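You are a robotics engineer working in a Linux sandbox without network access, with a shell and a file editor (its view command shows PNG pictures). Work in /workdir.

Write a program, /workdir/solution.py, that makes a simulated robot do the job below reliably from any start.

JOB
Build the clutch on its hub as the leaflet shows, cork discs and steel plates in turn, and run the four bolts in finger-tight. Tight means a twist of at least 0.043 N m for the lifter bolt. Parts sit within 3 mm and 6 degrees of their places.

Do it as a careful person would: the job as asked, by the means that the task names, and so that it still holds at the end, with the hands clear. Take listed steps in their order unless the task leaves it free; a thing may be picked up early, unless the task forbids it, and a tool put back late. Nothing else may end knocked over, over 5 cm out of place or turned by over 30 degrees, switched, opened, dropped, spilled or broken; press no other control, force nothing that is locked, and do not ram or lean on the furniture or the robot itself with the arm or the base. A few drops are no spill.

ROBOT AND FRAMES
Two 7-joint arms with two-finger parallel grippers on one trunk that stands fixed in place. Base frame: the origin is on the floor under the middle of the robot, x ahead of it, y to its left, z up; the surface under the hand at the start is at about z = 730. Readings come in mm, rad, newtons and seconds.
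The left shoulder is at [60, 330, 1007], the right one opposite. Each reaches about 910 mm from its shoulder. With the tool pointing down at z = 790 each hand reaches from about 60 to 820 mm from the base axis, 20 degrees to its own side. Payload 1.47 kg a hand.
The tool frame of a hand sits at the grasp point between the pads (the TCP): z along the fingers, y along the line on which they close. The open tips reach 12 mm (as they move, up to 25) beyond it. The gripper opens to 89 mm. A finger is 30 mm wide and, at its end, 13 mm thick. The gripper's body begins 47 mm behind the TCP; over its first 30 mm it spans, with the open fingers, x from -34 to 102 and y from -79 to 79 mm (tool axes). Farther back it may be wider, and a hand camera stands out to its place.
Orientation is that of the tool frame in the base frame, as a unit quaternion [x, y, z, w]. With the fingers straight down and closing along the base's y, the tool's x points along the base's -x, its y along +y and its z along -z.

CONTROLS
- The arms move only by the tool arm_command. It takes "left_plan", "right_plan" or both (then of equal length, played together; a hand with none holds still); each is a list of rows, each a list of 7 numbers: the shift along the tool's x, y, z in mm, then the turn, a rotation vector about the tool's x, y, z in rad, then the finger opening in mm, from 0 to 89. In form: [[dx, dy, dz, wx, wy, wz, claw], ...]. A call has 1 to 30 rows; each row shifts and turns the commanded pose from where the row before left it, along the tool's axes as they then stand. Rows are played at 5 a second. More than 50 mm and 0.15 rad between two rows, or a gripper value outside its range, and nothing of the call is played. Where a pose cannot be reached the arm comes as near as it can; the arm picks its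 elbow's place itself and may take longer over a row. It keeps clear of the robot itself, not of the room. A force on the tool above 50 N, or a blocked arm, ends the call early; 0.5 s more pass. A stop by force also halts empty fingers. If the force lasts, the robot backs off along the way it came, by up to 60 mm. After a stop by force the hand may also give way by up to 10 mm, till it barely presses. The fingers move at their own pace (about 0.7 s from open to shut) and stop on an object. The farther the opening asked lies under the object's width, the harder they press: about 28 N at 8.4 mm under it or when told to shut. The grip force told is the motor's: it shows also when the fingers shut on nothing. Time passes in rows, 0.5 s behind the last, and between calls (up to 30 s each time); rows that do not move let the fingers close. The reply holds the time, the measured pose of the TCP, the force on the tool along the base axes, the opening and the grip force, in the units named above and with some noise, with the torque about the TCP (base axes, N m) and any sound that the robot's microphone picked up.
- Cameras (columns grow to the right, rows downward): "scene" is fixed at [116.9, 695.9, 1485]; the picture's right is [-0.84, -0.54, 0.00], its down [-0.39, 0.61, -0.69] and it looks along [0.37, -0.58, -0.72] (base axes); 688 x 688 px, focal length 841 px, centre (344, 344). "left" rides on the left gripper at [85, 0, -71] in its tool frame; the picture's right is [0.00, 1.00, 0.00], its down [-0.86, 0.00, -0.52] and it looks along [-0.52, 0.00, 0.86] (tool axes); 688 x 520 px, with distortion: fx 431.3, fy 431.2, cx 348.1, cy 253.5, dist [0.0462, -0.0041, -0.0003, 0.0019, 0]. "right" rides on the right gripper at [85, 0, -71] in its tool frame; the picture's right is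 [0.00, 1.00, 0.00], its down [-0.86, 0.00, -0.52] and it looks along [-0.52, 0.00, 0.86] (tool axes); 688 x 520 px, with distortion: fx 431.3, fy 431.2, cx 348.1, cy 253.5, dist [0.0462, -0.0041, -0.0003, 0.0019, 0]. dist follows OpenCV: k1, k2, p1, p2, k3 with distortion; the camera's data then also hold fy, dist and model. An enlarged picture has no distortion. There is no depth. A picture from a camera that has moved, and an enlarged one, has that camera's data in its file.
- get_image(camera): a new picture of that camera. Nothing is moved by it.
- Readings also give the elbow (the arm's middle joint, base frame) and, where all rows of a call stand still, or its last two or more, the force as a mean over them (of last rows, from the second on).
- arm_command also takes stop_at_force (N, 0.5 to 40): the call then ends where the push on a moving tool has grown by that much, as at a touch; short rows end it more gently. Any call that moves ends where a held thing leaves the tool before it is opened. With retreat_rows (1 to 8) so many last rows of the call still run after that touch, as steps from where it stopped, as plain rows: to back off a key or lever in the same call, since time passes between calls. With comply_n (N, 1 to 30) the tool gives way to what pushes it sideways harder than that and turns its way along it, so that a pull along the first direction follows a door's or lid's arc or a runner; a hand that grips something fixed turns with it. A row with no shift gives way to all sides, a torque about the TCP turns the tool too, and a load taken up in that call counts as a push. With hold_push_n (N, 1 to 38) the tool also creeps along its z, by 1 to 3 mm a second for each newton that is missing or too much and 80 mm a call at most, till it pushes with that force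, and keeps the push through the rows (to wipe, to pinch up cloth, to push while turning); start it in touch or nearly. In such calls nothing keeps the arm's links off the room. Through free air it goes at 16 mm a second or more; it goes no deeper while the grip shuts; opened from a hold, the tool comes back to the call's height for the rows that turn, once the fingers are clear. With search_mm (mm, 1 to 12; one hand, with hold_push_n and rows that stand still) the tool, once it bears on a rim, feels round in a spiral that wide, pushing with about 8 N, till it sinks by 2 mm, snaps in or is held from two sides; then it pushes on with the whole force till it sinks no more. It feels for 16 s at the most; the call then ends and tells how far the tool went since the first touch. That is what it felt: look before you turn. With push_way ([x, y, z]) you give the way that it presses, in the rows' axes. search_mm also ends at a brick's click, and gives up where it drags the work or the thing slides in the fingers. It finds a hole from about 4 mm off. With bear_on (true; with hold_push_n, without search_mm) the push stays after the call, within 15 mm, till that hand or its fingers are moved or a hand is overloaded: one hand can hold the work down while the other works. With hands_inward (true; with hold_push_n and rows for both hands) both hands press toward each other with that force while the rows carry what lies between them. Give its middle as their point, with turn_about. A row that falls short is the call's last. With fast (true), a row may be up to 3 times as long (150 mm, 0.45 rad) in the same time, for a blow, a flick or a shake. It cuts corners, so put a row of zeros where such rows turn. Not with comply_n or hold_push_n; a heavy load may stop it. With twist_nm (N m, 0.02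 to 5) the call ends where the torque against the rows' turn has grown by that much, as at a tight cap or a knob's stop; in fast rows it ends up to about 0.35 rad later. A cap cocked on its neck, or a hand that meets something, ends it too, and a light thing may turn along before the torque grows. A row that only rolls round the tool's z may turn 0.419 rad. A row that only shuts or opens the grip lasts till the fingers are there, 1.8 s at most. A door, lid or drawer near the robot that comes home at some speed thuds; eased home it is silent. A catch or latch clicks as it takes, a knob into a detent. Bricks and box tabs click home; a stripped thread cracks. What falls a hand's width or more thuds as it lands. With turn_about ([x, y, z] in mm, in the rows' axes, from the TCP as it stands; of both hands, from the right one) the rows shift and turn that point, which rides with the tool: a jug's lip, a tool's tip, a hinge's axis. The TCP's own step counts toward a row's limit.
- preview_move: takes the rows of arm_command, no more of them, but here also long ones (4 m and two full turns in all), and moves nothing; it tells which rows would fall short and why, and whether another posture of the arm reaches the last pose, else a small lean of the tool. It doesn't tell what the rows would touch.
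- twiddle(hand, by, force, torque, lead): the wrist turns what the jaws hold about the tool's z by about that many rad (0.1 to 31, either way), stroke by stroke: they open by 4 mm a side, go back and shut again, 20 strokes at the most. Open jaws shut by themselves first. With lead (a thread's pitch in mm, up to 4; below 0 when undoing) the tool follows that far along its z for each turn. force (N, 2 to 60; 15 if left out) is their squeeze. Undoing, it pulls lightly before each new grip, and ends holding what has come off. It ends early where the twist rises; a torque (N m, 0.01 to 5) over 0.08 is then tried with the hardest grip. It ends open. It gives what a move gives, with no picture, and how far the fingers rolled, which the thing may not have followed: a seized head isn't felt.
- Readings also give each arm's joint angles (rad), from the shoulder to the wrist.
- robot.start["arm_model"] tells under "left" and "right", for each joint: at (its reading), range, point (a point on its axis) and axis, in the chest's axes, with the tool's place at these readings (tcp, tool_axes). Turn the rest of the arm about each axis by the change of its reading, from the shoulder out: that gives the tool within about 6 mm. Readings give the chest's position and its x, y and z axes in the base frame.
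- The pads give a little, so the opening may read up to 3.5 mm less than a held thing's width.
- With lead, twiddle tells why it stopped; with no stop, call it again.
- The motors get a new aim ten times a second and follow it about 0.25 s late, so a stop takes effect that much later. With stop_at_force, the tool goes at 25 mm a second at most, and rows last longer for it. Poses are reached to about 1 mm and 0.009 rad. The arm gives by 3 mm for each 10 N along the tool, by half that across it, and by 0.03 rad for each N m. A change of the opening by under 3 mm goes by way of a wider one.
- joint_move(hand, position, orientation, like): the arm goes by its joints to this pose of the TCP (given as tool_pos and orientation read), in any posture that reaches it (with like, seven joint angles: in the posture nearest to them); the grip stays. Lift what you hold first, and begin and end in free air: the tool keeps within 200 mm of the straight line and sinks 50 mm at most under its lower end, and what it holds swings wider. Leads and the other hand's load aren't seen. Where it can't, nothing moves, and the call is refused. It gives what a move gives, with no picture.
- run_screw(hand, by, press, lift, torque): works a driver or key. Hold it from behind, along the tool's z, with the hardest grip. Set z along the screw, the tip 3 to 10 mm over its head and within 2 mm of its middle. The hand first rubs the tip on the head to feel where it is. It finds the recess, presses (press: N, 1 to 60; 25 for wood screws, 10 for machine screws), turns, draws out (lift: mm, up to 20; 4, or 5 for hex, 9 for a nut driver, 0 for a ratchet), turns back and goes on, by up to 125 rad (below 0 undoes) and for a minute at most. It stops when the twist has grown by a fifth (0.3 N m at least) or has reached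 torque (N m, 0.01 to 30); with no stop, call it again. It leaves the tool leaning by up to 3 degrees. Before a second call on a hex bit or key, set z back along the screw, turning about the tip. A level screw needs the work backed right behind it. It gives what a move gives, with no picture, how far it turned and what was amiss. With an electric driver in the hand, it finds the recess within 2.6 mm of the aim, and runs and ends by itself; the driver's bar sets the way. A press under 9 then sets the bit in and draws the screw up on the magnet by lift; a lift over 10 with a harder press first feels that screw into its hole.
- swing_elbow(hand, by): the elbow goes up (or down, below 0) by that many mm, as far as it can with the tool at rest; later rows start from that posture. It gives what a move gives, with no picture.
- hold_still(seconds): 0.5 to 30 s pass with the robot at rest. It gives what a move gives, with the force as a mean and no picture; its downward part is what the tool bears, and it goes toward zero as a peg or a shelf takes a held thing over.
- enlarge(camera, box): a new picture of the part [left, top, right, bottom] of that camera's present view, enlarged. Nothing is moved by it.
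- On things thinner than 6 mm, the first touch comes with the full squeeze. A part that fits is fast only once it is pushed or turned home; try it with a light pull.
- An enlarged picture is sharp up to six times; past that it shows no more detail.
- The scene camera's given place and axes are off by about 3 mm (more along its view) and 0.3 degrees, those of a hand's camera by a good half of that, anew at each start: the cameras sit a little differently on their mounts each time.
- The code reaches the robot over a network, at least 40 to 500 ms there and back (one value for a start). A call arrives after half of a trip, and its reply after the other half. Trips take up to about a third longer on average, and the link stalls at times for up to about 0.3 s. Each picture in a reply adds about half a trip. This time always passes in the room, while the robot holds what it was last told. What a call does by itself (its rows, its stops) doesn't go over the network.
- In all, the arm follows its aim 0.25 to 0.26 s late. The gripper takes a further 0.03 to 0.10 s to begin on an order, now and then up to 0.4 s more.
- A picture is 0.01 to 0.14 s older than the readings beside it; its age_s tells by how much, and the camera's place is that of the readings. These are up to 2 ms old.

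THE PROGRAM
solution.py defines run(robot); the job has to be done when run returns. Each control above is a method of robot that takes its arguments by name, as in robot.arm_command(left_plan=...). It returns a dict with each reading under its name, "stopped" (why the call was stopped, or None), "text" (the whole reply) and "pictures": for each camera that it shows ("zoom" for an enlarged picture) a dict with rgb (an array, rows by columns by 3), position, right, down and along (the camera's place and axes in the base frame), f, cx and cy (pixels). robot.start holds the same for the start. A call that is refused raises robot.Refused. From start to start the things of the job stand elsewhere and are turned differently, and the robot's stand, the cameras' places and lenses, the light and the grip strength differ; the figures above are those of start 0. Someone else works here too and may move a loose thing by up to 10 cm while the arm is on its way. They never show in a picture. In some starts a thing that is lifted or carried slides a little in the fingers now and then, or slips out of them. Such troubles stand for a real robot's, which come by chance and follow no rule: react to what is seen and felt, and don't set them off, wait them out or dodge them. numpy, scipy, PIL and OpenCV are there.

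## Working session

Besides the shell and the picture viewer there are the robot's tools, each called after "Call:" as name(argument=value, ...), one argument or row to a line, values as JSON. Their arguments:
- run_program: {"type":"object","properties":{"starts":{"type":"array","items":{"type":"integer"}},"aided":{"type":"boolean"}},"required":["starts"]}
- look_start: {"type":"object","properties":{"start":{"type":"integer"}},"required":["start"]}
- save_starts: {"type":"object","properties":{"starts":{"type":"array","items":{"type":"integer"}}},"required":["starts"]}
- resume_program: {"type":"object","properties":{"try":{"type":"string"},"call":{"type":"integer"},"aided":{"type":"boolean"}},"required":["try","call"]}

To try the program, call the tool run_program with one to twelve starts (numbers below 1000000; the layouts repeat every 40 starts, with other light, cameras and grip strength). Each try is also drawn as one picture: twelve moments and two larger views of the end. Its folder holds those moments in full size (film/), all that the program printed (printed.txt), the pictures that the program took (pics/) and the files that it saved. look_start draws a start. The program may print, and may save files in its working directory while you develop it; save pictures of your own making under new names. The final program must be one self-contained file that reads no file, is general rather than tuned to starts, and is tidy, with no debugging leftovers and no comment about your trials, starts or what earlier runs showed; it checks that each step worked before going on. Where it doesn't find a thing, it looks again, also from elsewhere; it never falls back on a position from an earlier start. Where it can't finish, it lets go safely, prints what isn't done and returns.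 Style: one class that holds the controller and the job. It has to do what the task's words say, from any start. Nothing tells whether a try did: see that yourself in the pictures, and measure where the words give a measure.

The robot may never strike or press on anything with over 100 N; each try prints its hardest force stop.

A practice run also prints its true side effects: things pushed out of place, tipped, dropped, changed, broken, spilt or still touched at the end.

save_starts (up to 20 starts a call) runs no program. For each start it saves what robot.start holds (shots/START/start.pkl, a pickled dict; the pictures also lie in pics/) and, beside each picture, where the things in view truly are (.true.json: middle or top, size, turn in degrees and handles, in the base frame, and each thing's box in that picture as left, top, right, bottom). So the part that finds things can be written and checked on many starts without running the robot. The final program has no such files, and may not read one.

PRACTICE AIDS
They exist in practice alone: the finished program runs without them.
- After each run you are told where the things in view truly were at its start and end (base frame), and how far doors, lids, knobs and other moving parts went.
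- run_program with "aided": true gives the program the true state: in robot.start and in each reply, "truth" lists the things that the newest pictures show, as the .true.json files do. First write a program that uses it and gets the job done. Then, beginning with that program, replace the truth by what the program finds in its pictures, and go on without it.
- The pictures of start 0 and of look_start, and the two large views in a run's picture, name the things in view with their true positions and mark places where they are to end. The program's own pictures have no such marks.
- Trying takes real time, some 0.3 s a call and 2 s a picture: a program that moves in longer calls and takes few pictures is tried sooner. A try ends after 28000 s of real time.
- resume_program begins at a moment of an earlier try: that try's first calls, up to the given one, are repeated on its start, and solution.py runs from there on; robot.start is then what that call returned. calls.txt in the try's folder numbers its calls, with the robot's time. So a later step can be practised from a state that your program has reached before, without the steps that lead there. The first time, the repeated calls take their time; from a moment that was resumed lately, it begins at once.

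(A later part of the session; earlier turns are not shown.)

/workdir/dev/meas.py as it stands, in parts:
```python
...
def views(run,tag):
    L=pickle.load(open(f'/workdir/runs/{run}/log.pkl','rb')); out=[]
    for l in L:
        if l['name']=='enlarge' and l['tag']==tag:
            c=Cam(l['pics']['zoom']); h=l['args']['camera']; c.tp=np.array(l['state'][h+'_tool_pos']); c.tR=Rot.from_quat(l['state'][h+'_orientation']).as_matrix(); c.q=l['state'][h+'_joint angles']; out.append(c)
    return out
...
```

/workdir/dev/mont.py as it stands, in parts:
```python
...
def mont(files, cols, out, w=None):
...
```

Call:
run_program(
  starts=[0,20,27,35],
  aided=true,
)

```text
start 0: the program ran to its end; ended at 25 s after 22 calls; force stops 0; side effects: none; picture: runs/010_start0/film.png
truly, at the start (base frame, mm): cork clutch disc middle [474.0, 383.0, 744.0], turned 106.0 degrees; steel clutch plate middle [481.0, -411.0, 741.0], turned -176.0 degrees; cork clutch disc middle [396.0, 196.0, 744.0], turned 178.0 degrees; steel clutch plate middle [370.0, -107.0, 738.0], turned -40.0 degrees; cork clutch disc middle [597.0, 355.0, 741.0], turned -44.0 degrees; steel clutch plate middle [563.0, -309.0, 741.0], turned -100.0 degrees; cork clutch disc middle [503.0, 240.0, 744.0], turned -172.0 degrees; gold pressure plate middle [418.0, -262.0, 749.0], turned 74.0 degrees; blue coil spring middle [515.0, -84.0, 741.0], turned -16.0 degrees; blue coil spring middle [641.0, -110.0, 747.0], turned 123.0 degrees; blue coil spring middle [672.0, 117.0, 741.0], turned -106.0 degrees; blue coil spring middle [618.0, 57.0, 747.0], turned -165.0 degrees; star plate middle [493.0, 38.0, 743.0], turned 93.0 degrees; lifter bolt middle [718.0, -96.0, 741.0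], turned 109.0 degrees; lifter bolt middle [332.0, 49.0, 741.0], turned 38.0 degrees; lifter bolt middle [709.0, -281.0, 741.0], turned 83.0 degrees
truly, at the end (base frame, mm): cork clutch disc middle [474.0, 383.0, 744.0], turned 106.0 degrees; steel clutch plate middle [481.0, -411.0, 741.0], turned -176.0 degrees; cork clutch disc middle [396.0, 196.0, 744.0], turned 178.0 degrees; steel clutch plate middle [370.0, -107.0, 738.0], turned -40.0 degrees; cork clutch disc middle [597.0, 355.0, 741.0], turned -44.0 degrees; steel clutch plate middle [563.0, -309.0, 741.0], turned -100.0 degrees; cork clutch disc middle [503.0, 240.0, 744.0], turned -172.0 degrees; gold pressure plate middle [418.0, -262.0, 749.0], turned 74.0 degrees; blue coil spring middle [515.0, -84.0, 741.0], turned -16.0 degrees; blue coil spring middle [641.0, -110.0, 747.0], turned 123.0 degrees; blue coil spring middle [672.0, 117.0, 741.0], turned -106.0 degrees; blue coil spring middle [618.0, 57.0, 747.0], turned -165.0 degrees; star plate middle [493.0, 38.0, 743.0], turned 93.0 degrees; lifter bolt middle [718.0, -96.0, 741.0], turned 109.0 degrees; lifter bolt middle [332.0, 49.0, 741.0], turned 38.0 degrees; lifter bolt middle [709.0, -281.0, 741.0], turned 83.0 degrees
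left [ 330.  380. 1030.] err 2.2 rho -100 [ -0. -42.  -8. 142.  -5.  80. -94.] [-95.3, 336.7, 1260.8]
right [ 450.  -76. 1025.] err 1.4 rho 72 [ 47. -13. -24. 126.  28.  56. -81.] [62.5, -355.5, 1302.5]
hub [370.77114567  31.18298377 738.        ]
right [541. -25. 995.] err 2.8 rho 70 [ 46.  10. -25. 107.  40.  58. -88.] [143.3, -274.9, 1287.8]
arm_command stopped in row 5 (right hand): the arm was blocked (forearm on something outside); the commanded pose is now the measured one
right [341. -25. 995.] err 22.2 rho 58 [ 53. -22. -16. 142.  27.  43. -71.] [37.7, -390.1, 1298.0]
arm_command stopped in row 2 (right hand): the arm was blocked (forearm on something outside); the commanded pose is now the measured one
right [ 341. -253. 1009.] err 226.5 rho 87 [ 47. -21. -10. 142.  29.  45. -72.] [26.1, -378.0, 1298.8]
right [ 541. -253. 1009.] err 1.0 rho 88 [ 31.   2. -29. 109.  17.  70. -94.] [116.9, -325.9, 1299.5]
arm_command stopped in row 4 (right hand): the arm was blocked; the commanded pose is now the measured one
right [ 300. -300. 1030.] err 148.9 rho 83 [ 23. -19. -17. 128.   4.  69. -85.] [21.4, -363.6, 1301.6]
left [341. 217. 995.] err 1.9 rho -93 [ 14. -39. -11. 151.  26.  67. -95.] [-77.7, 374.9, 1266.8]
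left [541. 217. 995.] err 3.3 rho -92 [  18.    2.  -18.  114.   34.   68. -104.] [124.1, 327.9, 1296.4]
left [ 541.  375. 1009.] err 3.0 rho -103 [  10.    4.  -23.  106.   17.   74. -108.] [130.6, 336.7, 1296.4]
left [ 341.  375. 1009.] err 4.7 rho -111 [   5.  -37.  -20.  141.    3.   77. -102.] [-75.4, 358.7, 1268.1]

start 20: the program ran to its end; ended at 37 s after 23 calls; force stops 0; side effects: none; picture: runs/010_start20/film.png
truly, at the start (base frame, mm): cork clutch disc middle [270.0, 249.0, 741.0], turned 115.0 degrees; steel clutch plate middle [261.0, -503.0, 738.0], turned -147.0 degrees; cork clutch disc middle [308.0, 54.0, 744.0], turned 37.0 degrees; steel clutch plate middle [320.0, -395.0, 744.0], turned 147.0 degrees; cork clutch disc middle [448.0, 284.0, 741.0], turned -89.0 degrees; steel clutch plate middle [262.0, -450.0, 744.0], turned 16.0 degrees; cork clutch disc middle [509.0, 79.0, 744.0], turned 34.0 degrees; gold pressure plate middle [286.0, -466.0, 752.0], turned 145.0 degrees; blue coil spring middle [245.0, -228.0, 741.0], turned 178.0 degrees; blue coil spring middle [528.0, -63.0, 747.0], turned -140.0 degrees; blue coil spring middle [237.0, -90.0, 741.0], turned 127.0 degrees; blue coil spring middle [408.0, -96.0, 738.0], turned 89.0 degrees; star plate middle [433.0, -288.0, 747.0], turned 173.0 degrees; lifter bolt middle [367.0, -177.0, 749.0], turned 1.0 degrees; lifter bolt middle [576.0, -157.0, 741.0], turned 89.0 degrees; lifter bolt middle [408.0, -198.0, 736.0], turned 83.0 degrees
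truly, at the end (base frame, mm): cork clutch disc middle [270.0, 249.0, 741.0], turned 115.0 degrees; steel clutch plate middle [261.0, -503.0, 738.0], turned -147.0 degrees; cork clutch disc middle [308.0, 54.0, 744.0], turned 37.0 degrees; steel clutch plate middle [320.0, -395.0, 744.0], turned 147.0 degrees; cork clutch disc middle [448.0, 284.0, 741.0], turned -89.0 degrees; steel clutch plate middle [262.0, -450.0, 744.0], turned 16.0 degrees; cork clutch disc middle [509.0, 79.0, 744.0], turned 34.0 degrees; gold pressure plate middle [286.0, -466.0, 752.0], turned 145.0 degrees; blue coil spring middle [245.0, -228.0, 741.0], turned 178.0 degrees; blue coil spring middle [528.0, -63.0, 747.0], turned -140.0 degrees; blue coil spring middle [408.0, -96.0, 738.0], turned 89.0 degrees; star plate middle [433.0, -288.0, 747.0], turned 173.0 degrees; lifter bolt middle [367.0, -177.0, 749.0], turned 1.0 degrees; lifter bolt middle [576.0, -157.0, 741.0], turned 89.0 degrees; lifter bolt middle [408.0, -198.0, 736.0], turned 83.0 degrees; lifter bolt middle [632.0, -364.0, 741.0], turned 102.0 degrees
left [ 330.  380. 1030.] err 1.7 rho -100 [  6. -42. -12. 141.  -8.  80. -92.] [-96.1, 358.2, 1258.9]
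right [ 450.  -76. 1025.] err 1.6 rho 72 [ -1. -12.  20. 125.  39.  61. -89.] [45.3, -310.4, 1302.9]
hub [ 344.69566867 -114.44240122  738.        ]
right [ 515. -171.  995.] err 1.6 rho 86 [  -6.   -2.   12.  119.   35.   64. -100.] [102.3, -323.0, 1299.5]
right [ 315. -171.  995.] err 1.3 rho 83 [  -6.  -45.   13.  153.   42.   74. -100.] [-110.9, -300.5, 1248.1]
right [ 315. -398. 1009.] err 1.7 rho 117 [ -21.  -38.   -5.  142.   11.   82. -116.] [-70.7, -288.2, 1272.3]
right [ 515. -398. 1009.] err 1.4 rho 106 [ -14.   -1.   -1.  111.   15.   74. -110.] [105.5, -342.4, 1299.5]
right [ 300. -300. 1030.] err 1.3 rho 83 [-10. -50.  12. 145.   9.  84. -94.] [-126.6, -286.3, 1234.2]
left [315.  72. 995.] err 1.6 rho -63 [ 29. -36.   3. 151.  35.  53. -77.] [-53.2, 388.8, 1276.4]
left [515.  72. 995.] err 3.5 rho -74 [ 25.   2.  -6. 116.  36.  57. -90.] [119.7, 308.9, 1297.2]
left [ 515.  229. 1009.] err 2.7 rho -85 [ 18.  -3. -12. 116.  15.  67. -91.] [97.9, 331.4, 1303.2]
left [ 315.  229. 1009.] err 0.6 rho -82 [ 17. -46.  -6. 149.  11.  72. -80.] [-104.9, 382.0, 1248.2]

start 27: the program ran to its end; ended at 32 s after 22 calls; force stops 0; side effects: none; picture: runs/010_start27/film.png
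truly, at the start (base frame, mm): cork clutch disc middle [515.0, 310.0, 739.0], turned -62.0 degrees; steel clutch plate middle [509.0, -308.0, 741.0], turned -56.0 degrees; cork clutch disc middle [590.0, 152.0, 744.0], turned -3.0 degrees; steel clutch plate middle [515.0, -318.0, 739.0], turned -61.0 degrees; cork clutch disc middle [677.0, 236.0, 744.0], turned 85.0 degrees; steel clutch plate middle [520.0, -318.0, 741.0], turned -154.0 degrees; cork clutch disc middle [728.0, 359.0, 735.0], turned 46.0 degrees; gold pressure plate middle [776.0, -336.0, 748.0], turned 152.0 degrees; blue coil spring middle [705.0, -8.0, 747.0], turned -133.0 degrees; blue coil spring middle [584.0, -132.0, 749.0], turned 140.0 degrees; blue coil spring middle [845.0, 38.0, 741.0], turned 31.0 degrees; star plate middle [520.0, 45.0, 738.0], turned -113.0 degrees; lifter bolt middle [650.0, -43.0, 741.0], turned -79.0 degrees; lifter bolt middle [474.0, -96.0, 741.0], turned 37.0 degrees; lifter bolt middle [844.0, -58.0, 741.0], turned -21.0 degrees; lifter bolt middle [472.0, -175.0, 741.0], turned 110.0 degrees
truly, at the end (base frame, mm): cork clutch disc middle [515.0, 310.0, 739.0], turned -62.0 degrees; steel clutch plate middle [509.0, -308.0, 741.0], turned -56.0 degrees; cork clutch disc middle [590.0, 152.0, 744.0], turned -3.0 degrees; steel clutch plate middle [515.0, -318.0, 739.0], turned -61.0 degrees; cork clutch disc middle [677.0, 236.0, 744.0], turned 85.0 degrees; steel clutch plate middle [520.0, -318.0, 741.0], turned -154.0 degrees; cork clutch disc middle [728.0, 359.0, 735.0], turned 46.0 degrees; gold pressure plate middle [776.0, -336.0, 748.0], turned 152.0 degrees; blue coil spring middle [705.0, -8.0, 747.0], turned -133.0 degrees; blue coil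 spring middle [584.0, -132.0, 749.0], turned 140.0 degrees; blue coil spring middle [845.0, 38.0, 741.0], turned 31.0 degrees; star plate middle [520.0, 45.0, 738.0], turned -113.0 degrees; lifter bolt middle [650.0, -43.0, 741.0], turned -79.0 degrees; lifter bolt middle [474.0, -96.0, 741.0], turned 37.0 degrees; lifter bolt middle [844.0, -58.0, 741.0], turned -21.0 degrees; lifter bolt middle [472.0, -175.0, 741.0], turned 110.0 degrees
left [ 330.  380. 1030.] err 2.4 rho -100 [  9. -43. -14. 142. -10.  81. -90.] [-96.0, 366.0, 1256.2]
right [ 450.  -76. 1025.] err 0.9 rho 72 [ 47. -13. -23. 127.  29.  56. -81.] [64.9, -355.0, 1304.2]
hub [534.34300432 -77.4085951  738.        ]
right [ 704. -134.  995.] err 2.2 rho 84 [ 23.  41. -29.  62.  50.  83. -97.] [278.7, -263.6, 1195.1]
right [ 504. -134.  995.] err 0.7 rho 81 [ 41.  -3. -28. 121.  34.  59. -95.] [97.5, -329.9, 1302.0]
right [ 504. -361. 1009.] err 3.8 rho 102 [  27.   -5.  -38.  115.   13.   72. -105.] [91.1, -349.7, 1303.1]
right [ 704. -361. 1009.] err 2.5 rho 98 [  10.   43.  -35.   54.   37.   94. -108.] [294.6, -320.1, 1190.4]
arm_command stopped in row 10 (right hand): the arm was blocked; the commanded pose is now the measured one
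right [ 300. -300. 1030.] err 87.6 rho 83 [ 33. -34. -25. 135. -11.  75. -76.] [-31.7, -419.9, 1276.4]
left [504. 109. 995.] err 1.7 rho -78 [ 28.  -2. -13. 120.  35.  59. -93.] [100.3, 321.5, 1302.8]
left [704. 109. 995.] err 2.5 rho -82 [ 16.  39. -12.  63.  40.  78. -92.] [279.0, 281.3, 1203.7]
left [ 704.  266. 1009.] err 2.1 rho -90 [ 12.  38. -20.  60.  28.  85. -97.] [277.1, 303.8, 1210.4]
left [ 504.  266. 1009.] err 2.5 rho -90 [ 22.  -6. -20. 118.  14.  68. -93.] [84.2, 339.5, 1302.6]

start 35: the program ran to its end; ended at 27 s after 22 calls; force stops 0; side effects: none; picture: runs/010_start35/film.png
truly, at the start (base frame, mm): cork clutch disc middle [492.0, 209.0, 743.0], turned 151.0 degrees; steel clutch plate middle [464.0, -436.0, 738.0], turned 30.0 degrees; cork clutch disc middle [483.0, 49.0, 737.0], turned 173.0 degrees; steel clutch plate middle [537.0, -138.0, 741.0], turned -21.0 degrees; cork clutch disc middle [742.0, 375.0, 739.0], turned -71.0 degrees; steel clutch plate middle [455.0, 36.0, 739.0], turned -139.0 degrees; cork clutch disc middle [647.0, 219.0, 744.0], turned 54.0 degrees; gold pressure plate middle [533.0, -372.0, 751.0], turned 7.0 degrees; blue coil spring middle [800.0, -169.0, 741.0], turned 61.0 degrees; blue coil spring middle [746.0, -14.0, 747.0], turned -94.0 degrees; blue coil spring middle [649.0, -86.0, 738.0], turned 85.0 degrees; blue coil spring middle [791.0, 108.0, 741.0], turned 14.0 degrees; star plate middle [475.0, -230.0, 744.0], turned -161.0 degrees; lifter bolt middle [429.0, -90.0, 741.0], turned 95.0 degrees; lifter bolt middle [843.0, 260.0, 741.0], turned 34.0 degrees; lifter bolt middle [589.0, 72.0, 741.0], turned 23.0 degrees
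truly, at the end (base frame, mm): cork clutch disc middle [492.0, 209.0, 743.0], turned 151.0 degrees; steel clutch plate middle [464.0, -436.0, 738.0], turned 30.0 degrees; cork clutch disc middle [483.0, 49.0, 737.0], turned 173.0 degrees; steel clutch plate middle [537.0, -138.0, 741.0], turned -21.0 degrees; cork clutch disc middle [742.0, 375.0, 739.0], turned -71.0 degrees; steel clutch plate middle [455.0, 36.0, 739.0], turned -139.0 degrees; cork clutch disc middle [647.0, 219.0, 744.0], turned 54.0 degrees; gold pressure plate middle [533.0, -372.0, 751.0], turned 7.0 degrees; blue coil spring middle [800.0, -169.0, 741.0], turned 61.0 degrees; blue coil spring middle [649.0, -86.0, 738.0], turned 85.0 degrees; blue coil spring middle [791.0, 108.0, 741.0], turned 14.0 degrees; star plate middle [475.0, -230.0, 744.0], turned -161.0 degrees; lifter bolt middle [429.0, -90.0, 741.0], turned 95.0 degrees; lifter bolt middle [843.0, 260.0, 741.0], turned 34.0 degrees; lifter bolt middle [589.0, 72.0, 741.0], turned 23.0 degrees; lifter bolt middle [646.0, -45.0, 741.0], turned -39.0 degrees
left [ 330.  380. 1030.] err 1.5 rho -100 [ 40. -52. -34. 140. -26.  88. -71.] [-77.9, 485.0, 1224.3]
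right [ 450.  -76. 1025.] err 2.3 rho 72 [ 44. -13. -21. 127.  29.  56. -81.] [61.2, -357.2, 1302.7]
hub [585.95211897  28.80077654 738.        ]
right [756. -27. 995.] err 23.1 rho 76 [ 16.  63.  -8.  22.  37.  87. -76.] [335.7, -259.4, 1094.0]
right [556. -27. 995.] err 1.4 rho 71 [ 30.  12.  -8. 105.  37.  57. -87.] [161.9, -281.8, 1282.5]
right [ 556. -255. 1009.] err 2.3 rho 89 [ 18.   5. -17. 105.  17.  71. -94.] [133.9, -321.1, 1296.0]
right [ 756. -255. 1009.] err 18.2 rho 89 [  3.  58. -14.  23.  27. 100. -89.] [335.3, -325.8, 1115.6]
arm_command stopped in row 9 (right hand): the arm was blocked; the commanded pose is now the measured one
right [ 300. -300. 1030.] err 122.5 rho 83 [ 25. -24. -17. 130.  -3.  72. -80.] [-1.0, -376.5, 1296.1]
left [556. 215. 995.] err 3.0 rho -91 [108. -22. -98. 112.  10.  61. -87.] [142.7, 425.5, 1276.3]
left [756. 215. 995.] err 3.3 rho -91 [ 169.  -66. -129.   25.  -15.   93.  -79.] [345.5, 344.2, 1097.0]
left [ 756.  373. 1009.] err 155.0 rho -99 [ 169.  -66. -129.   25.  -15.   92.  -79.] [342.9, 343.1, 1097.4]
left [ 556.  373. 1009.] err 2.4 rho -102 [ 98. -25. -98. 104. -10.  73. -87.] [130.9, 449.8, 1269.9]
```

```bash
cd /workdir;  ls -la --time-style=full-iso runs/010*/views.pkl
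```

```text
-rw-r--r-- 1 agent agent 1558232 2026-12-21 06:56:24.447620198 +0000 runs/010_start0/views.pkl
-rw-r--r-- 1 agent agent 1510381 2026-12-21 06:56:28.903619997 +0000 runs/010_start20/views.pkl
-rw-r--r-- 1 agent agent 1586106 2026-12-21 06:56:27.139771612 +0000 runs/010_start27/views.pkl
-rw-r--r-- 1 agent agent 1498835 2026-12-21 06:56:28.299620025 +0000 runs/010_start35/views.pkl
```

```bash
cd /workdir && ls && ls dev runs && cat dev/e5.py && cat dev/xlib.py && cat dev/meas.py && cat dev/mont.py dev/truth.py
```

```text
dev
pics
runs
shots
solution.py
src
start0
view
dev:
e1.py
e2.py
e3.py
e4.py
e5.py
m_hub.py
m_noise.py
m_parts.py
meas.py
mont.py
noise.pkl
truth.py
xlib.py

runs:
003_start0
004_start0
005_start0
006_start0
007_start0
008_start0
008_start1
008_start2
009_start0
010_start0
010_start20
010_start27
010_start35
import numpy as np, cv2, pickle
from types import SimpleNamespace as NS
from scipy.spatial.transform import Rotation as Rot
DOWN=np.diag([-1.,1,-1]); UP=np.array([0,0,1.])
SH={'left':np.array([60,330,1007.]),'right':np.array([60,-330,1007.])}
CAM=np.array([85,0,-71.])
def rot(v): return Rot.from_rotvec(v).as_matrix()
def Rz(a): return rot([0,0,np.radians(a)])
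def Ry(a): return rot([0,np.radians(a),0])
def wrap(a): return (a+180)%360-180
def split(R):
    ax=np.cross(-UP,R[:,2]); s=np.linalg.norm(ax); w=ax/max(s,1e-9)*np.arctan2(s,-R[2,2]); Q=rot(-w)@R@DOWN
    return w,np.degrees(np.arctan2(Q[1,0],Q[0,0]))
def bearing(h,p,R):
    d=p-247*R[:,2]-SH[h]; return np.degrees(np.arctan2(d[1],d[0]))
class X:
    def __init__(s,r): s.r=r; s.st=dict(r.start); s.V=[]
    def call(s,n,**k):
        r=getattr(s.r,n)(**k); s.st.update(r)
        if r['stopped']: print(n,r['stopped'])
        return r
    def pose(s,h): return np.array(s.st[h+'_tool_pos']),Rot.from_quat(s.st[h+'_orientation']).as_matrix()
    def go(s,h,p,R):
        p0,R0=s.pose(h); p=np.array(p,float); w0,y0=split(R0); w1,y1=split(R); b0=bearing(h,p0,R0); b1=bearing(h,p,R)
        q7=np.degrees(s.st[h+'_joint angles'][6])*(1 if h=='left' else -1)
        r0=q7+wrap(y0-b0-180-q7); r1=wrap(y1-b1-180); dy=r1+b1-r0-b0
        n=int(max(1,np.ceil(np.linalg.norm(p-p0)/45),np.ceil(np.hypot(np.radians(dy),np.linalg.norm(w1-w0))/.13)))
        rows=[];pa,Ra=p0,R0
        for t in np.arange(1,n+1)/n:
            pb=p0+t*(p-p0); Rb=rot(w0+t*(w1-w0))@Rz(y0+t*dy)@DOWN
            rows.append([*map(float,Ra.T@(pb-pa)),*map(float,Rot.from_matrix(Ra.T@Rb).as_rotvec()),89.]); pa,Ra=pb,Rb
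        for i in range(0,n,30): s.call('arm_command',**{h+'_plan':rows[i:i+30]})
        pp,RR=s.pose(h); e=np.linalg.norm(pp-p); print(h,p.round(),'err %.1f'%e,'rho %.0f'%r1,np.degrees(s.st[h+'_joint angles']).round(),s.st[h+'_elbow'])
    def shot(s,h,box=(0,0,688,520),tag='wide'):
        r=s.call('enlarge',camera=h,box=list(box)); c=dict(r['pictures']['zoom']); im=c.pop('rgb'); c['png']=cv2.imencode('.jpg',im[...,::-1],[1,97,cv2.IMWRITE_JPEG_SAMPLING_FACTOR,cv2.IMWRITE_JPEG_SAMPLING_FACTOR_444])[1]
        c.update(tag=tag,hand=h,tcp=s.pose(h),opening=s.st[h+'_opening'],truth=r.get('truth')); s.V.append(c); return c,im
    def at(s,h,c,tilt):
        R=Rz(90 if h=='left' else -90)@Ry(tilt)@DOWN; s.go(h,np.array(c)-R@CAM,R)
def run(robot):
    x=X(robot)
    x.go('left',[330,380,1030],Rz(90)@DOWN)
    x.at('right',[450,-40,1130],31); c,im=x.shot('right')
    f=im.astype(float); m=((f[...,0]>1.75*f[...,1])&(f[...,0]>50)&(f[...,2]>.7*f[...,1])).astype(np.uint8)
    m=cv2.morphologyEx(m,cv2.MORPH_OPEN,np.ones((3,3))); n,l,st,ce=cv2.connectedComponentsWithStats(cv2.dilate(m,np.ones((25,25))))
    u=ce[1+st[1:,4].argmax()]; d=c['along']+c['right']*(u[0]-c['cx'])/c['f']+c['down']*(u[1]-c['cy'])/c['f']; hub=c['position']+d*(738-c['position'][2])/d[2]; print('hub',hub)
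    for h,L in (('right',[(170,-20,31),(-30,-20,31),(-30,-220,15),(170,-220,15)]),('left',[(-30,150,31),(170,150,31),(170,280,15),(-30,280,15)])):
        for dx,dy,t in L:
            x.at(h,[hub[0]+dx,hub[1]+dy,1100],t); x.shot(h)
        if h=='right':
            x.shot(h,(0,260,344,520),'fing');x.shot(h,(344,260,688,520),'fing')
            x.go('right',[300,-300,1030],Rz(-90)@DOWN)
    pickle.dump(x.V,open('views.pkl','wb'))
import numpy as np, pickle, time, os
from scipy.spatial.transform import Rotation as Rot
np.set_printoptions(precision=2,suppress=True,linewidth=200)
DOWN=Rot.from_quat([0,1,0,0]).as_matrix()
def Rz(a): return Rot.from_euler('z',a,degrees=True).as_matrix()
def Ry(a): return Rot.from_euler('y',a,degrees=True).as_matrix()
def Rx(a): return Rot.from_euler('x',a,degrees=True).as_matrix()
CAM=np.array([85,0,-71.]); ALONG=np.array([-.517,0,.856])
class X:
    def __init__(s,robot):
        s.r=robot; s.st=dict(robot.start); s.log=[]; s.grip={h:s.st[h+'_opening'] for h in('left','right')}
    def call(s,name,tag=None,**k):
        t=time.time(); r=getattr(s.r,name)(**k); 
        s.st.update({a:b for a,b in r.items()})
        s.log.append(dict(name=name,tag=tag,args=k,real=time.time()-t,state={a:b for a,b in s.st.items() if a not in('pictures','arm_model')},pics=r.get('pictures')))
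        return r
    def save(s,n='log.pkl'): pickle.dump(s.log,open(n,'wb'))
    def pose(s,h): return np.array(s.st[h+'_tool_pos']),Rot.from_quat(s.st[h+'_orientation']).as_matrix()
    def jm(s,h,p,R,**k): return s.call('joint_move',hand=h,position=[float(x) for x in p],orientation=[float(x) for x in Rot.from_matrix(R).as_quat()],**k)
    def go(s,h,p=None,R=None,grip=None,step=30,tail=0,**k):
        p0,R0=s.pose(h); p=p0 if p is None else np.array(p,float); R=R0 if R is None else R
        if grip is not None: s.grip[h]=grip
        w=Rot.from_matrix(R0.T@R).as_rotvec(); n=int(max(1,np.ceil(np.linalg.norm(p-p0)/step),np.ceil(np.linalg.norm(w)/.14)))
        rows=[];Rc=R0
        for i in range(n):
            rows.append([*map(float,Rc.T@(p-p0)/n),*map(float,w/n),float(s.grip[h])]); Rc=Rc@Rot.from_rotvec(w/n).as_matrix()
        rows+=[[0,0,0,0,0,0,float(s.grip[h])]]*tail
        for i in range(0,len(rows),30): r=s.call('arm_command',**{h+'_plan':rows[i:i+30]},**k)
        return r
    def rows(s,h,rows,**k): return s.call('arm_command',**{h+'_plan':rows},**k)
    def setgrip(s,h,g): s.grip[h]=g; return s.rows(h,[[0,0,0,0,0,0,g]])
    def aim(s,h,t,dist,yaw,tilt,jm=False):
        R=Rz(yaw)@Ry(tilt)@DOWN; p=np.array(t)-R@(CAM+dist*ALONG)
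        if jm: s.jm(h,p,R)
        else: s.go(h,p,R,tail=1)
    def zoom(s,h,t,rad,tag=None):
        p,R=s.pose(h); c=p+R@CAM; al=R@ALONG; ri=R[:,1]; dn=np.cross(al,ri); d=np.array(t)-c; z=d@al
        u=348+431*(d@ri)/z; v=253.5+431*(d@dn)/z; w=431*rad/z
        return s.call('enlarge',tag=tag,camera=h,box=[int(max(0,u-w*4/3)),int(max(0,v-w)),int(min(688,u+w*4/3)),int(min(520,v+w))])
import pickle,numpy as np,sys,cv2
from scipy.spatial.transform import Rotation as Rot
from scipy.optimize import least_squares
from scipy.ndimage import map_coordinates
np.set_printoptions(precision=2,suppress=True,linewidth=200)
class Cam:
    def __init__(s,c):
        s.rgb=c['rgb']; s.p=np.array(c['position']); A=np.array([c['right'],c['down'],c['along']]); U,_,V=np.linalg.svd(A); s.A=U@V; s.f=c['f']; s.c=np.array([c['cx'],c['cy']])
        s.im=cv2.GaussianBlur(s.rgb.astype(np.float32),(0,0),.7)
    def proj(s,P):
        q=(P-s.p)@s.A.T; return s.c+s.f*q[...,:2]/q[...,2:]-.5
    def ray(s,uv): return np.append((np.array(uv)+.5-s.c)/s.f,1)@s.A
    def samp(s,uv): return np.stack([map_coordinates(s.im[...,k],[uv[...,1],uv[...,0]],order=1,mode='nearest') for k in range(3)],-1)
def views(run,tag):
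    L=pickle.load(open(f'/workdir/runs/{run}/log.pkl','rb')); out=[]
    for l in L:
        if l['name']=='enlarge' and l['tag']==tag:
            c=Cam(l['pics']['zoom']); h=l['args']['camera']; c.tp=np.array(l['state'][h+'_tool_pos']); c.tR=Rot.from_quat(l['state'][h+'_orientation']).as_matrix(); c.q=l['state'][h+'_joint angles']; out.append(c)
    return out
def tri(cs,uvs):
    A=np.zeros((3,3));b=np.zeros(3)
    for c,uv in zip(cs,uvs):
        d=c.ray(uv);d/=np.linalg.norm(d);M=np.eye(3)-np.outer(d,d);A+=M;b+=M@c.p
    return np.linalg.solve(A,b)
def circ(r,z,c=(0,0),n=60):
    a=np.arange(n)*2*np.pi/n; return np.c_[c[0]+r*np.cos(a),c[1]+r*np.sin(a),np.full(n,z)],np.c_[-np.sin(a),np.cos(a),0*a]
def search(c,P,T,w):
    uv=c.proj(P); t=c.proj(P+.1*T)-uv; t/=np.linalg.norm(t,axis=1)[:,None]; n=np.c_[t[:,1],-t[:,0]]
    s=np.arange(-w-1,w+1.01,.5); I=c.samp(uv[:,None]+s[None,:,None]*n[:,None]); g=np.linalg.norm(I[:,2:]-I[:,:-2],axis=-1); s=s[1:-1]
    k=np.clip((g*np.exp(-.5*(s/w)**2)).argmax(1),1,len(s)-2); i=np.arange(len(k)); a,b,d=g[i,k-1],g[i,k],g[i,k+1]
    off=s[k]+.25*np.clip((a-d)/(a-2*b+d-1e-6),-1,1); return uv+off[:,None]*n,n,(b>5)&(b>=a)&(b>=d)
def draw(c,P,col=(0,255,0),im=None,sc=1):
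    im=cv2.resize(c.rgb[...,::-1].copy(),None,fx=sc,fy=sc,interpolation=cv2.INTER_CUBIC) if im is None else im
    for u in (c.proj(P)+.5)*sc-.5: cv2.circle(im,(int(u[0]*16),int(u[1]*16)),12,col,-1,cv2.LINE_AA,4)
    return im
def fitall(V,model,d0,poses,fixed=(),ws=(8,5,3,2,2)):
    keys=[k for k in d0 if k not in fixed]; d=dict(d0); poses=[np.array(p,float) for p in poses]
    def un(x): return {**d,**dict(zip(keys,x))},x[len(keys):].reshape(-1,6)
    def world(dd,p,c):
        R=Rot.from_rotvec(p[3:]).as_matrix(); P,T,vis=model(dd,R.T@(c.p-p[:3])); return P@R.T+p[:3],T@R.T,vis
    x=np.r_[[d[k] for k in keys],np.ravel(poses)]
    for w in ws:
        dd,ps=un(x); obs=[]
        for c,p in zip(V,ps):
            P,T,vis=world(dd,p,c); q,n,ok=search(c,P,T,w); obs.append((q,n,ok&vis))
        x0=x.copy()
        def res(x):
            dd,ps=un(x); return np.concatenate([((c.proj(world(dd,p,c)[0])-q)*n).sum(1)[ok] for c,p,(q,n,ok) in zip(V,ps,obs)]+[(x-x0)*.05])
        r=least_squares(res,x,loss='cauchy',f_scale=max(.4,w/4),x_scale='jac',max_nfev=15); x=r.x
    dd,ps=un(x); print('med',np.median(abs(r.fun)),{k:round(float(v),2) for k,v in dd.items()})
    ims=[]
    for c,p in zip(V,ps):
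        P,T,vis=world(dd,p,c); ims.append(draw(c,P[vis]))
    return dd,ps,ims
import sys, cv2, numpy as np
def mont(files, cols, out, w=None):
    ims=[cv2.imread(f) if isinstance(f,str) else f for f in files]
    if w: ims=[cv2.resize(i,(w,int(i.shape[0]*w/i.shape[1])),interpolation=cv2.INTER_AREA) for i in ims]
    H=max(i.shape[0] for i in ims); W=max(i.shape[1] for i in ims)
    rows=(len(ims)+cols-1)//cols
    M=np.zeros((rows*H,cols*W,3),np.uint8)
    for k,i in enumerate(ims):
        M[k//cols*H:k//cols*H+i.shape[0],k%cols*W:k%cols*W+i.shape[1]]=i
    cv2.imwrite(out,M)
if __name__=='__main__':
    mont(sys.argv[4:],int(sys.argv[2]),sys.argv[1],int(sys.argv[3]) or None)
import json
def truth(s):
    T={}
    for c in ['scene','left','right']:
        for t in json.load(open(f'/workdir/shots/{s}/pics/000_{c}.true.json'))['things']:
            T[(t['name'],tuple(t['centre']))]=t
    return list(T.values())
```

View /workdir/runs/010_start0/film.png

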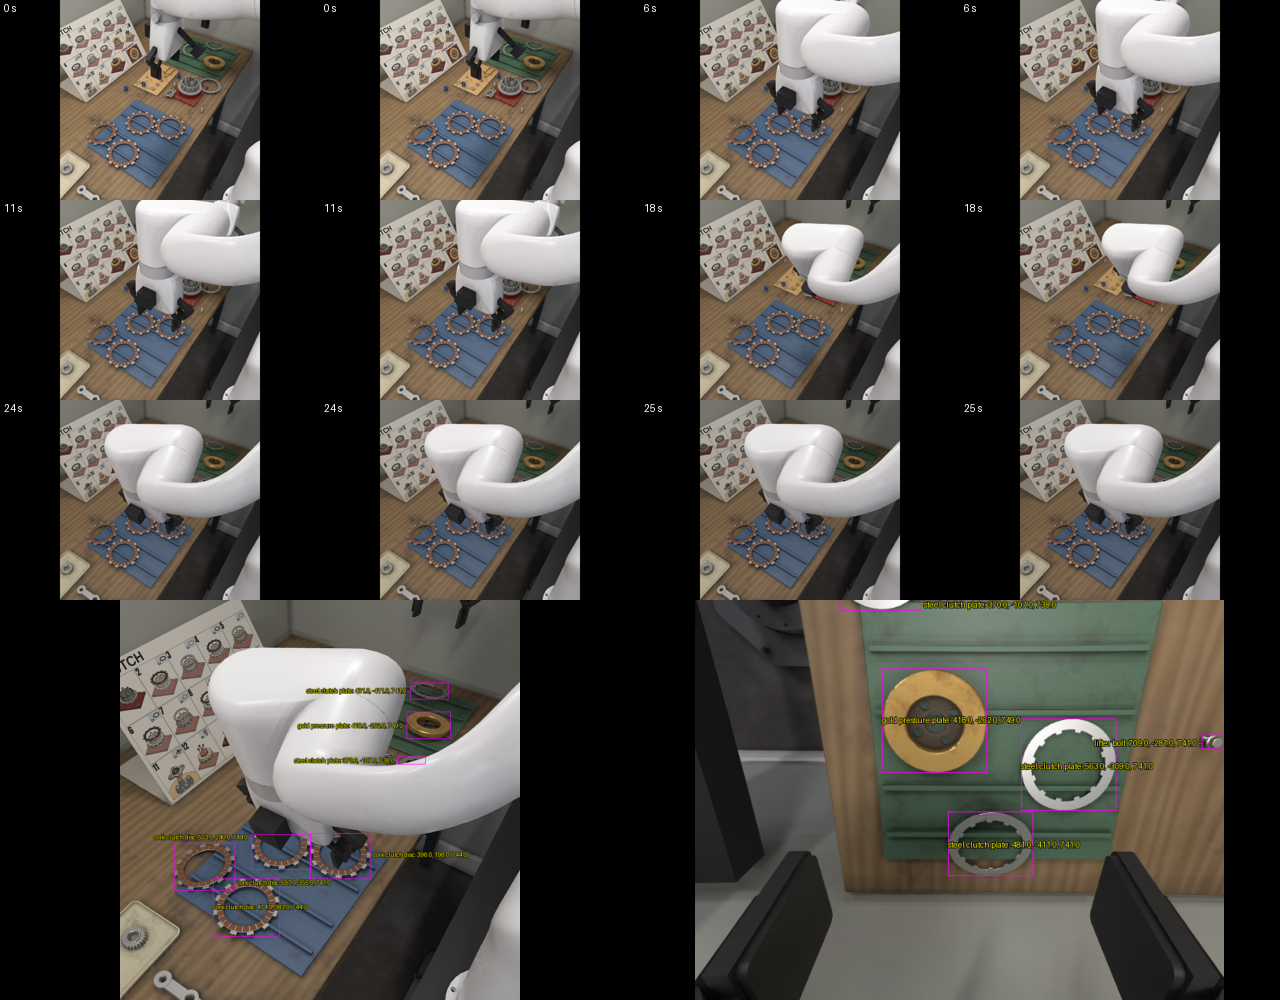

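```bash
cd /workdir && cat runs/010_start0/printed.txt | head -60; cat runs/010_start35/printed.txt | head -40; python3 -c "
import pickle,cv2,sys
sys.path.insert(0,'dev')
from mont import mont
for s in (0,35):
    V=pickle.load(open(f'runs/010_start{s}/views.pkl','rb'))
    mont([cv2.imdecode(v['png'],1) for v in V],4,f'view/sv{s}.png',480)
"
```

```text
left [ 330.  380. 1030.] err 2.2 rho -100 [ -0. -42.  -8. 142.  -5.  80. -94.] [-95.3, 336.7, 1260.8]
right [ 450.  -76. 1025.] err 1.4 rho 72 [ 47. -13. -24. 126.  28.  56. -81.] [62.5, -355.5, 1302.5]
hub [370.77114567  31.18298377 738.        ]
right [541. -25. 995.] err 2.8 rho 70 [ 46.  10. -25. 107.  40.  58. -88.] [143.3, -274.9, 1287.8]
arm_command stopped in row 5 (right hand): the arm was blocked (forearm on something outside); the commanded pose is now the measured one
right [341. -25. 995.] err 22.2 rho 58 [ 53. -22. -16. 142.  27.  43. -71.] [37.7, -390.1, 1298.0]
arm_command stopped in row 2 (right hand): the arm was blocked (forearm on something outside); the commanded pose is now the measured one
right [ 341. -253. 1009.] err 226.5 rho 87 [ 47. -21. -10. 142.  29.  45. -72.] [26.1, -378.0, 1298.8]
right [ 541. -253. 1009.] err 1.0 rho 88 [ 31.   2. -29. 109.  17.  70. -94.] [116.9, -325.9, 1299.5]
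arm_command stopped in row 4 (right hand): the arm was blocked; the commanded pose is now the measured one
right [ 300. -300. 1030.] err 148.9 rho 83 [ 23. -19. -17. 128.   4.  69. -85.] [21.4, -363.6, 1301.6]
left [341. 217. 995.] err 1.9 rho -93 [ 14. -39. -11. 151.  26.  67. -95.] [-77.7, 374.9, 1266.8]
left [541. 217. 995.] err 3.3 rho -92 [  18.    2.  -18.  114.   34.   68. -104.] [124.1, 327.9, 1296.4]
left [ 541.  375. 1009.] err 3.0 rho -103 [  10.    4.  -23.  106.   17.   74. -108.] [130.6, 336.7, 1296.4]
left [ 341.  375. 1009.] err 4.7 rho -111 [   5.  -37.  -20.  141.    3.   77. -102.] [-75.4, 358.7, 1268.1]
left [ 330.  380. 1030.] err 1.5 rho -100 [ 40. -52. -34. 140. -26.  88. -71.] [-77.9, 485.0, 1224.3]
right [ 450.  -76. 1025.] err 2.3 rho 72 [ 44. -13. -21. 127.  29.  56. -81.] [61.2, -357.2, 1302.7]
hub [585.95211897  28.80077654 738.        ]
right [756. -27. 995.] err 23.1 rho 76 [ 16.  63.  -8.  22.  37.  87. -76.] [335.7, -259.4, 1094.0]
right [556. -27. 995.] err 1.4 rho 71 [ 30.  12.  -8. 105.  37.  57. -87.] [161.9, -281.8, 1282.5]
right [ 556. -255. 1009.] err 2.3 rho 89 [ 18.   5. -17. 105.  17.  71. -94.] [133.9, -321.1, 1296.0]
right [ 756. -255. 1009.] err 18.2 rho 89 [  3.  58. -14.  23.  27. 100. -89.] [335.3, -325.8, 1115.6]
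arm_command stopped in row 9 (right hand): the arm was blocked; the commanded pose is now the measured one
right [ 300. -300. 1030.] err 122.5 rho 83 [ 25. -24. -17. 130.  -3.  72. -80.] [-1.0, -376.5, 1296.1]
left [556. 215. 995.] err 3.0 rho -91 [108. -22. -98. 112.  10.  61. -87.] [142.7, 425.5, 1276.3]
left [756. 215. 995.] err 3.3 rho -91 [ 169.  -66. -129.   25.  -15.   93.  -79.] [345.5, 344.2, 1097.0]
left [ 756.  373. 1009.] err 155.0 rho -99 [ 169.  -66. -129.   25.  -15.   92.  -79.] [342.9, 343.1, 1097.4]
left [ 556.  373. 1009.] err 2.4 rho -102 [ 98. -25. -98. 104. -10.  73. -87.] [130.9, 449.8, 1269.9]
```

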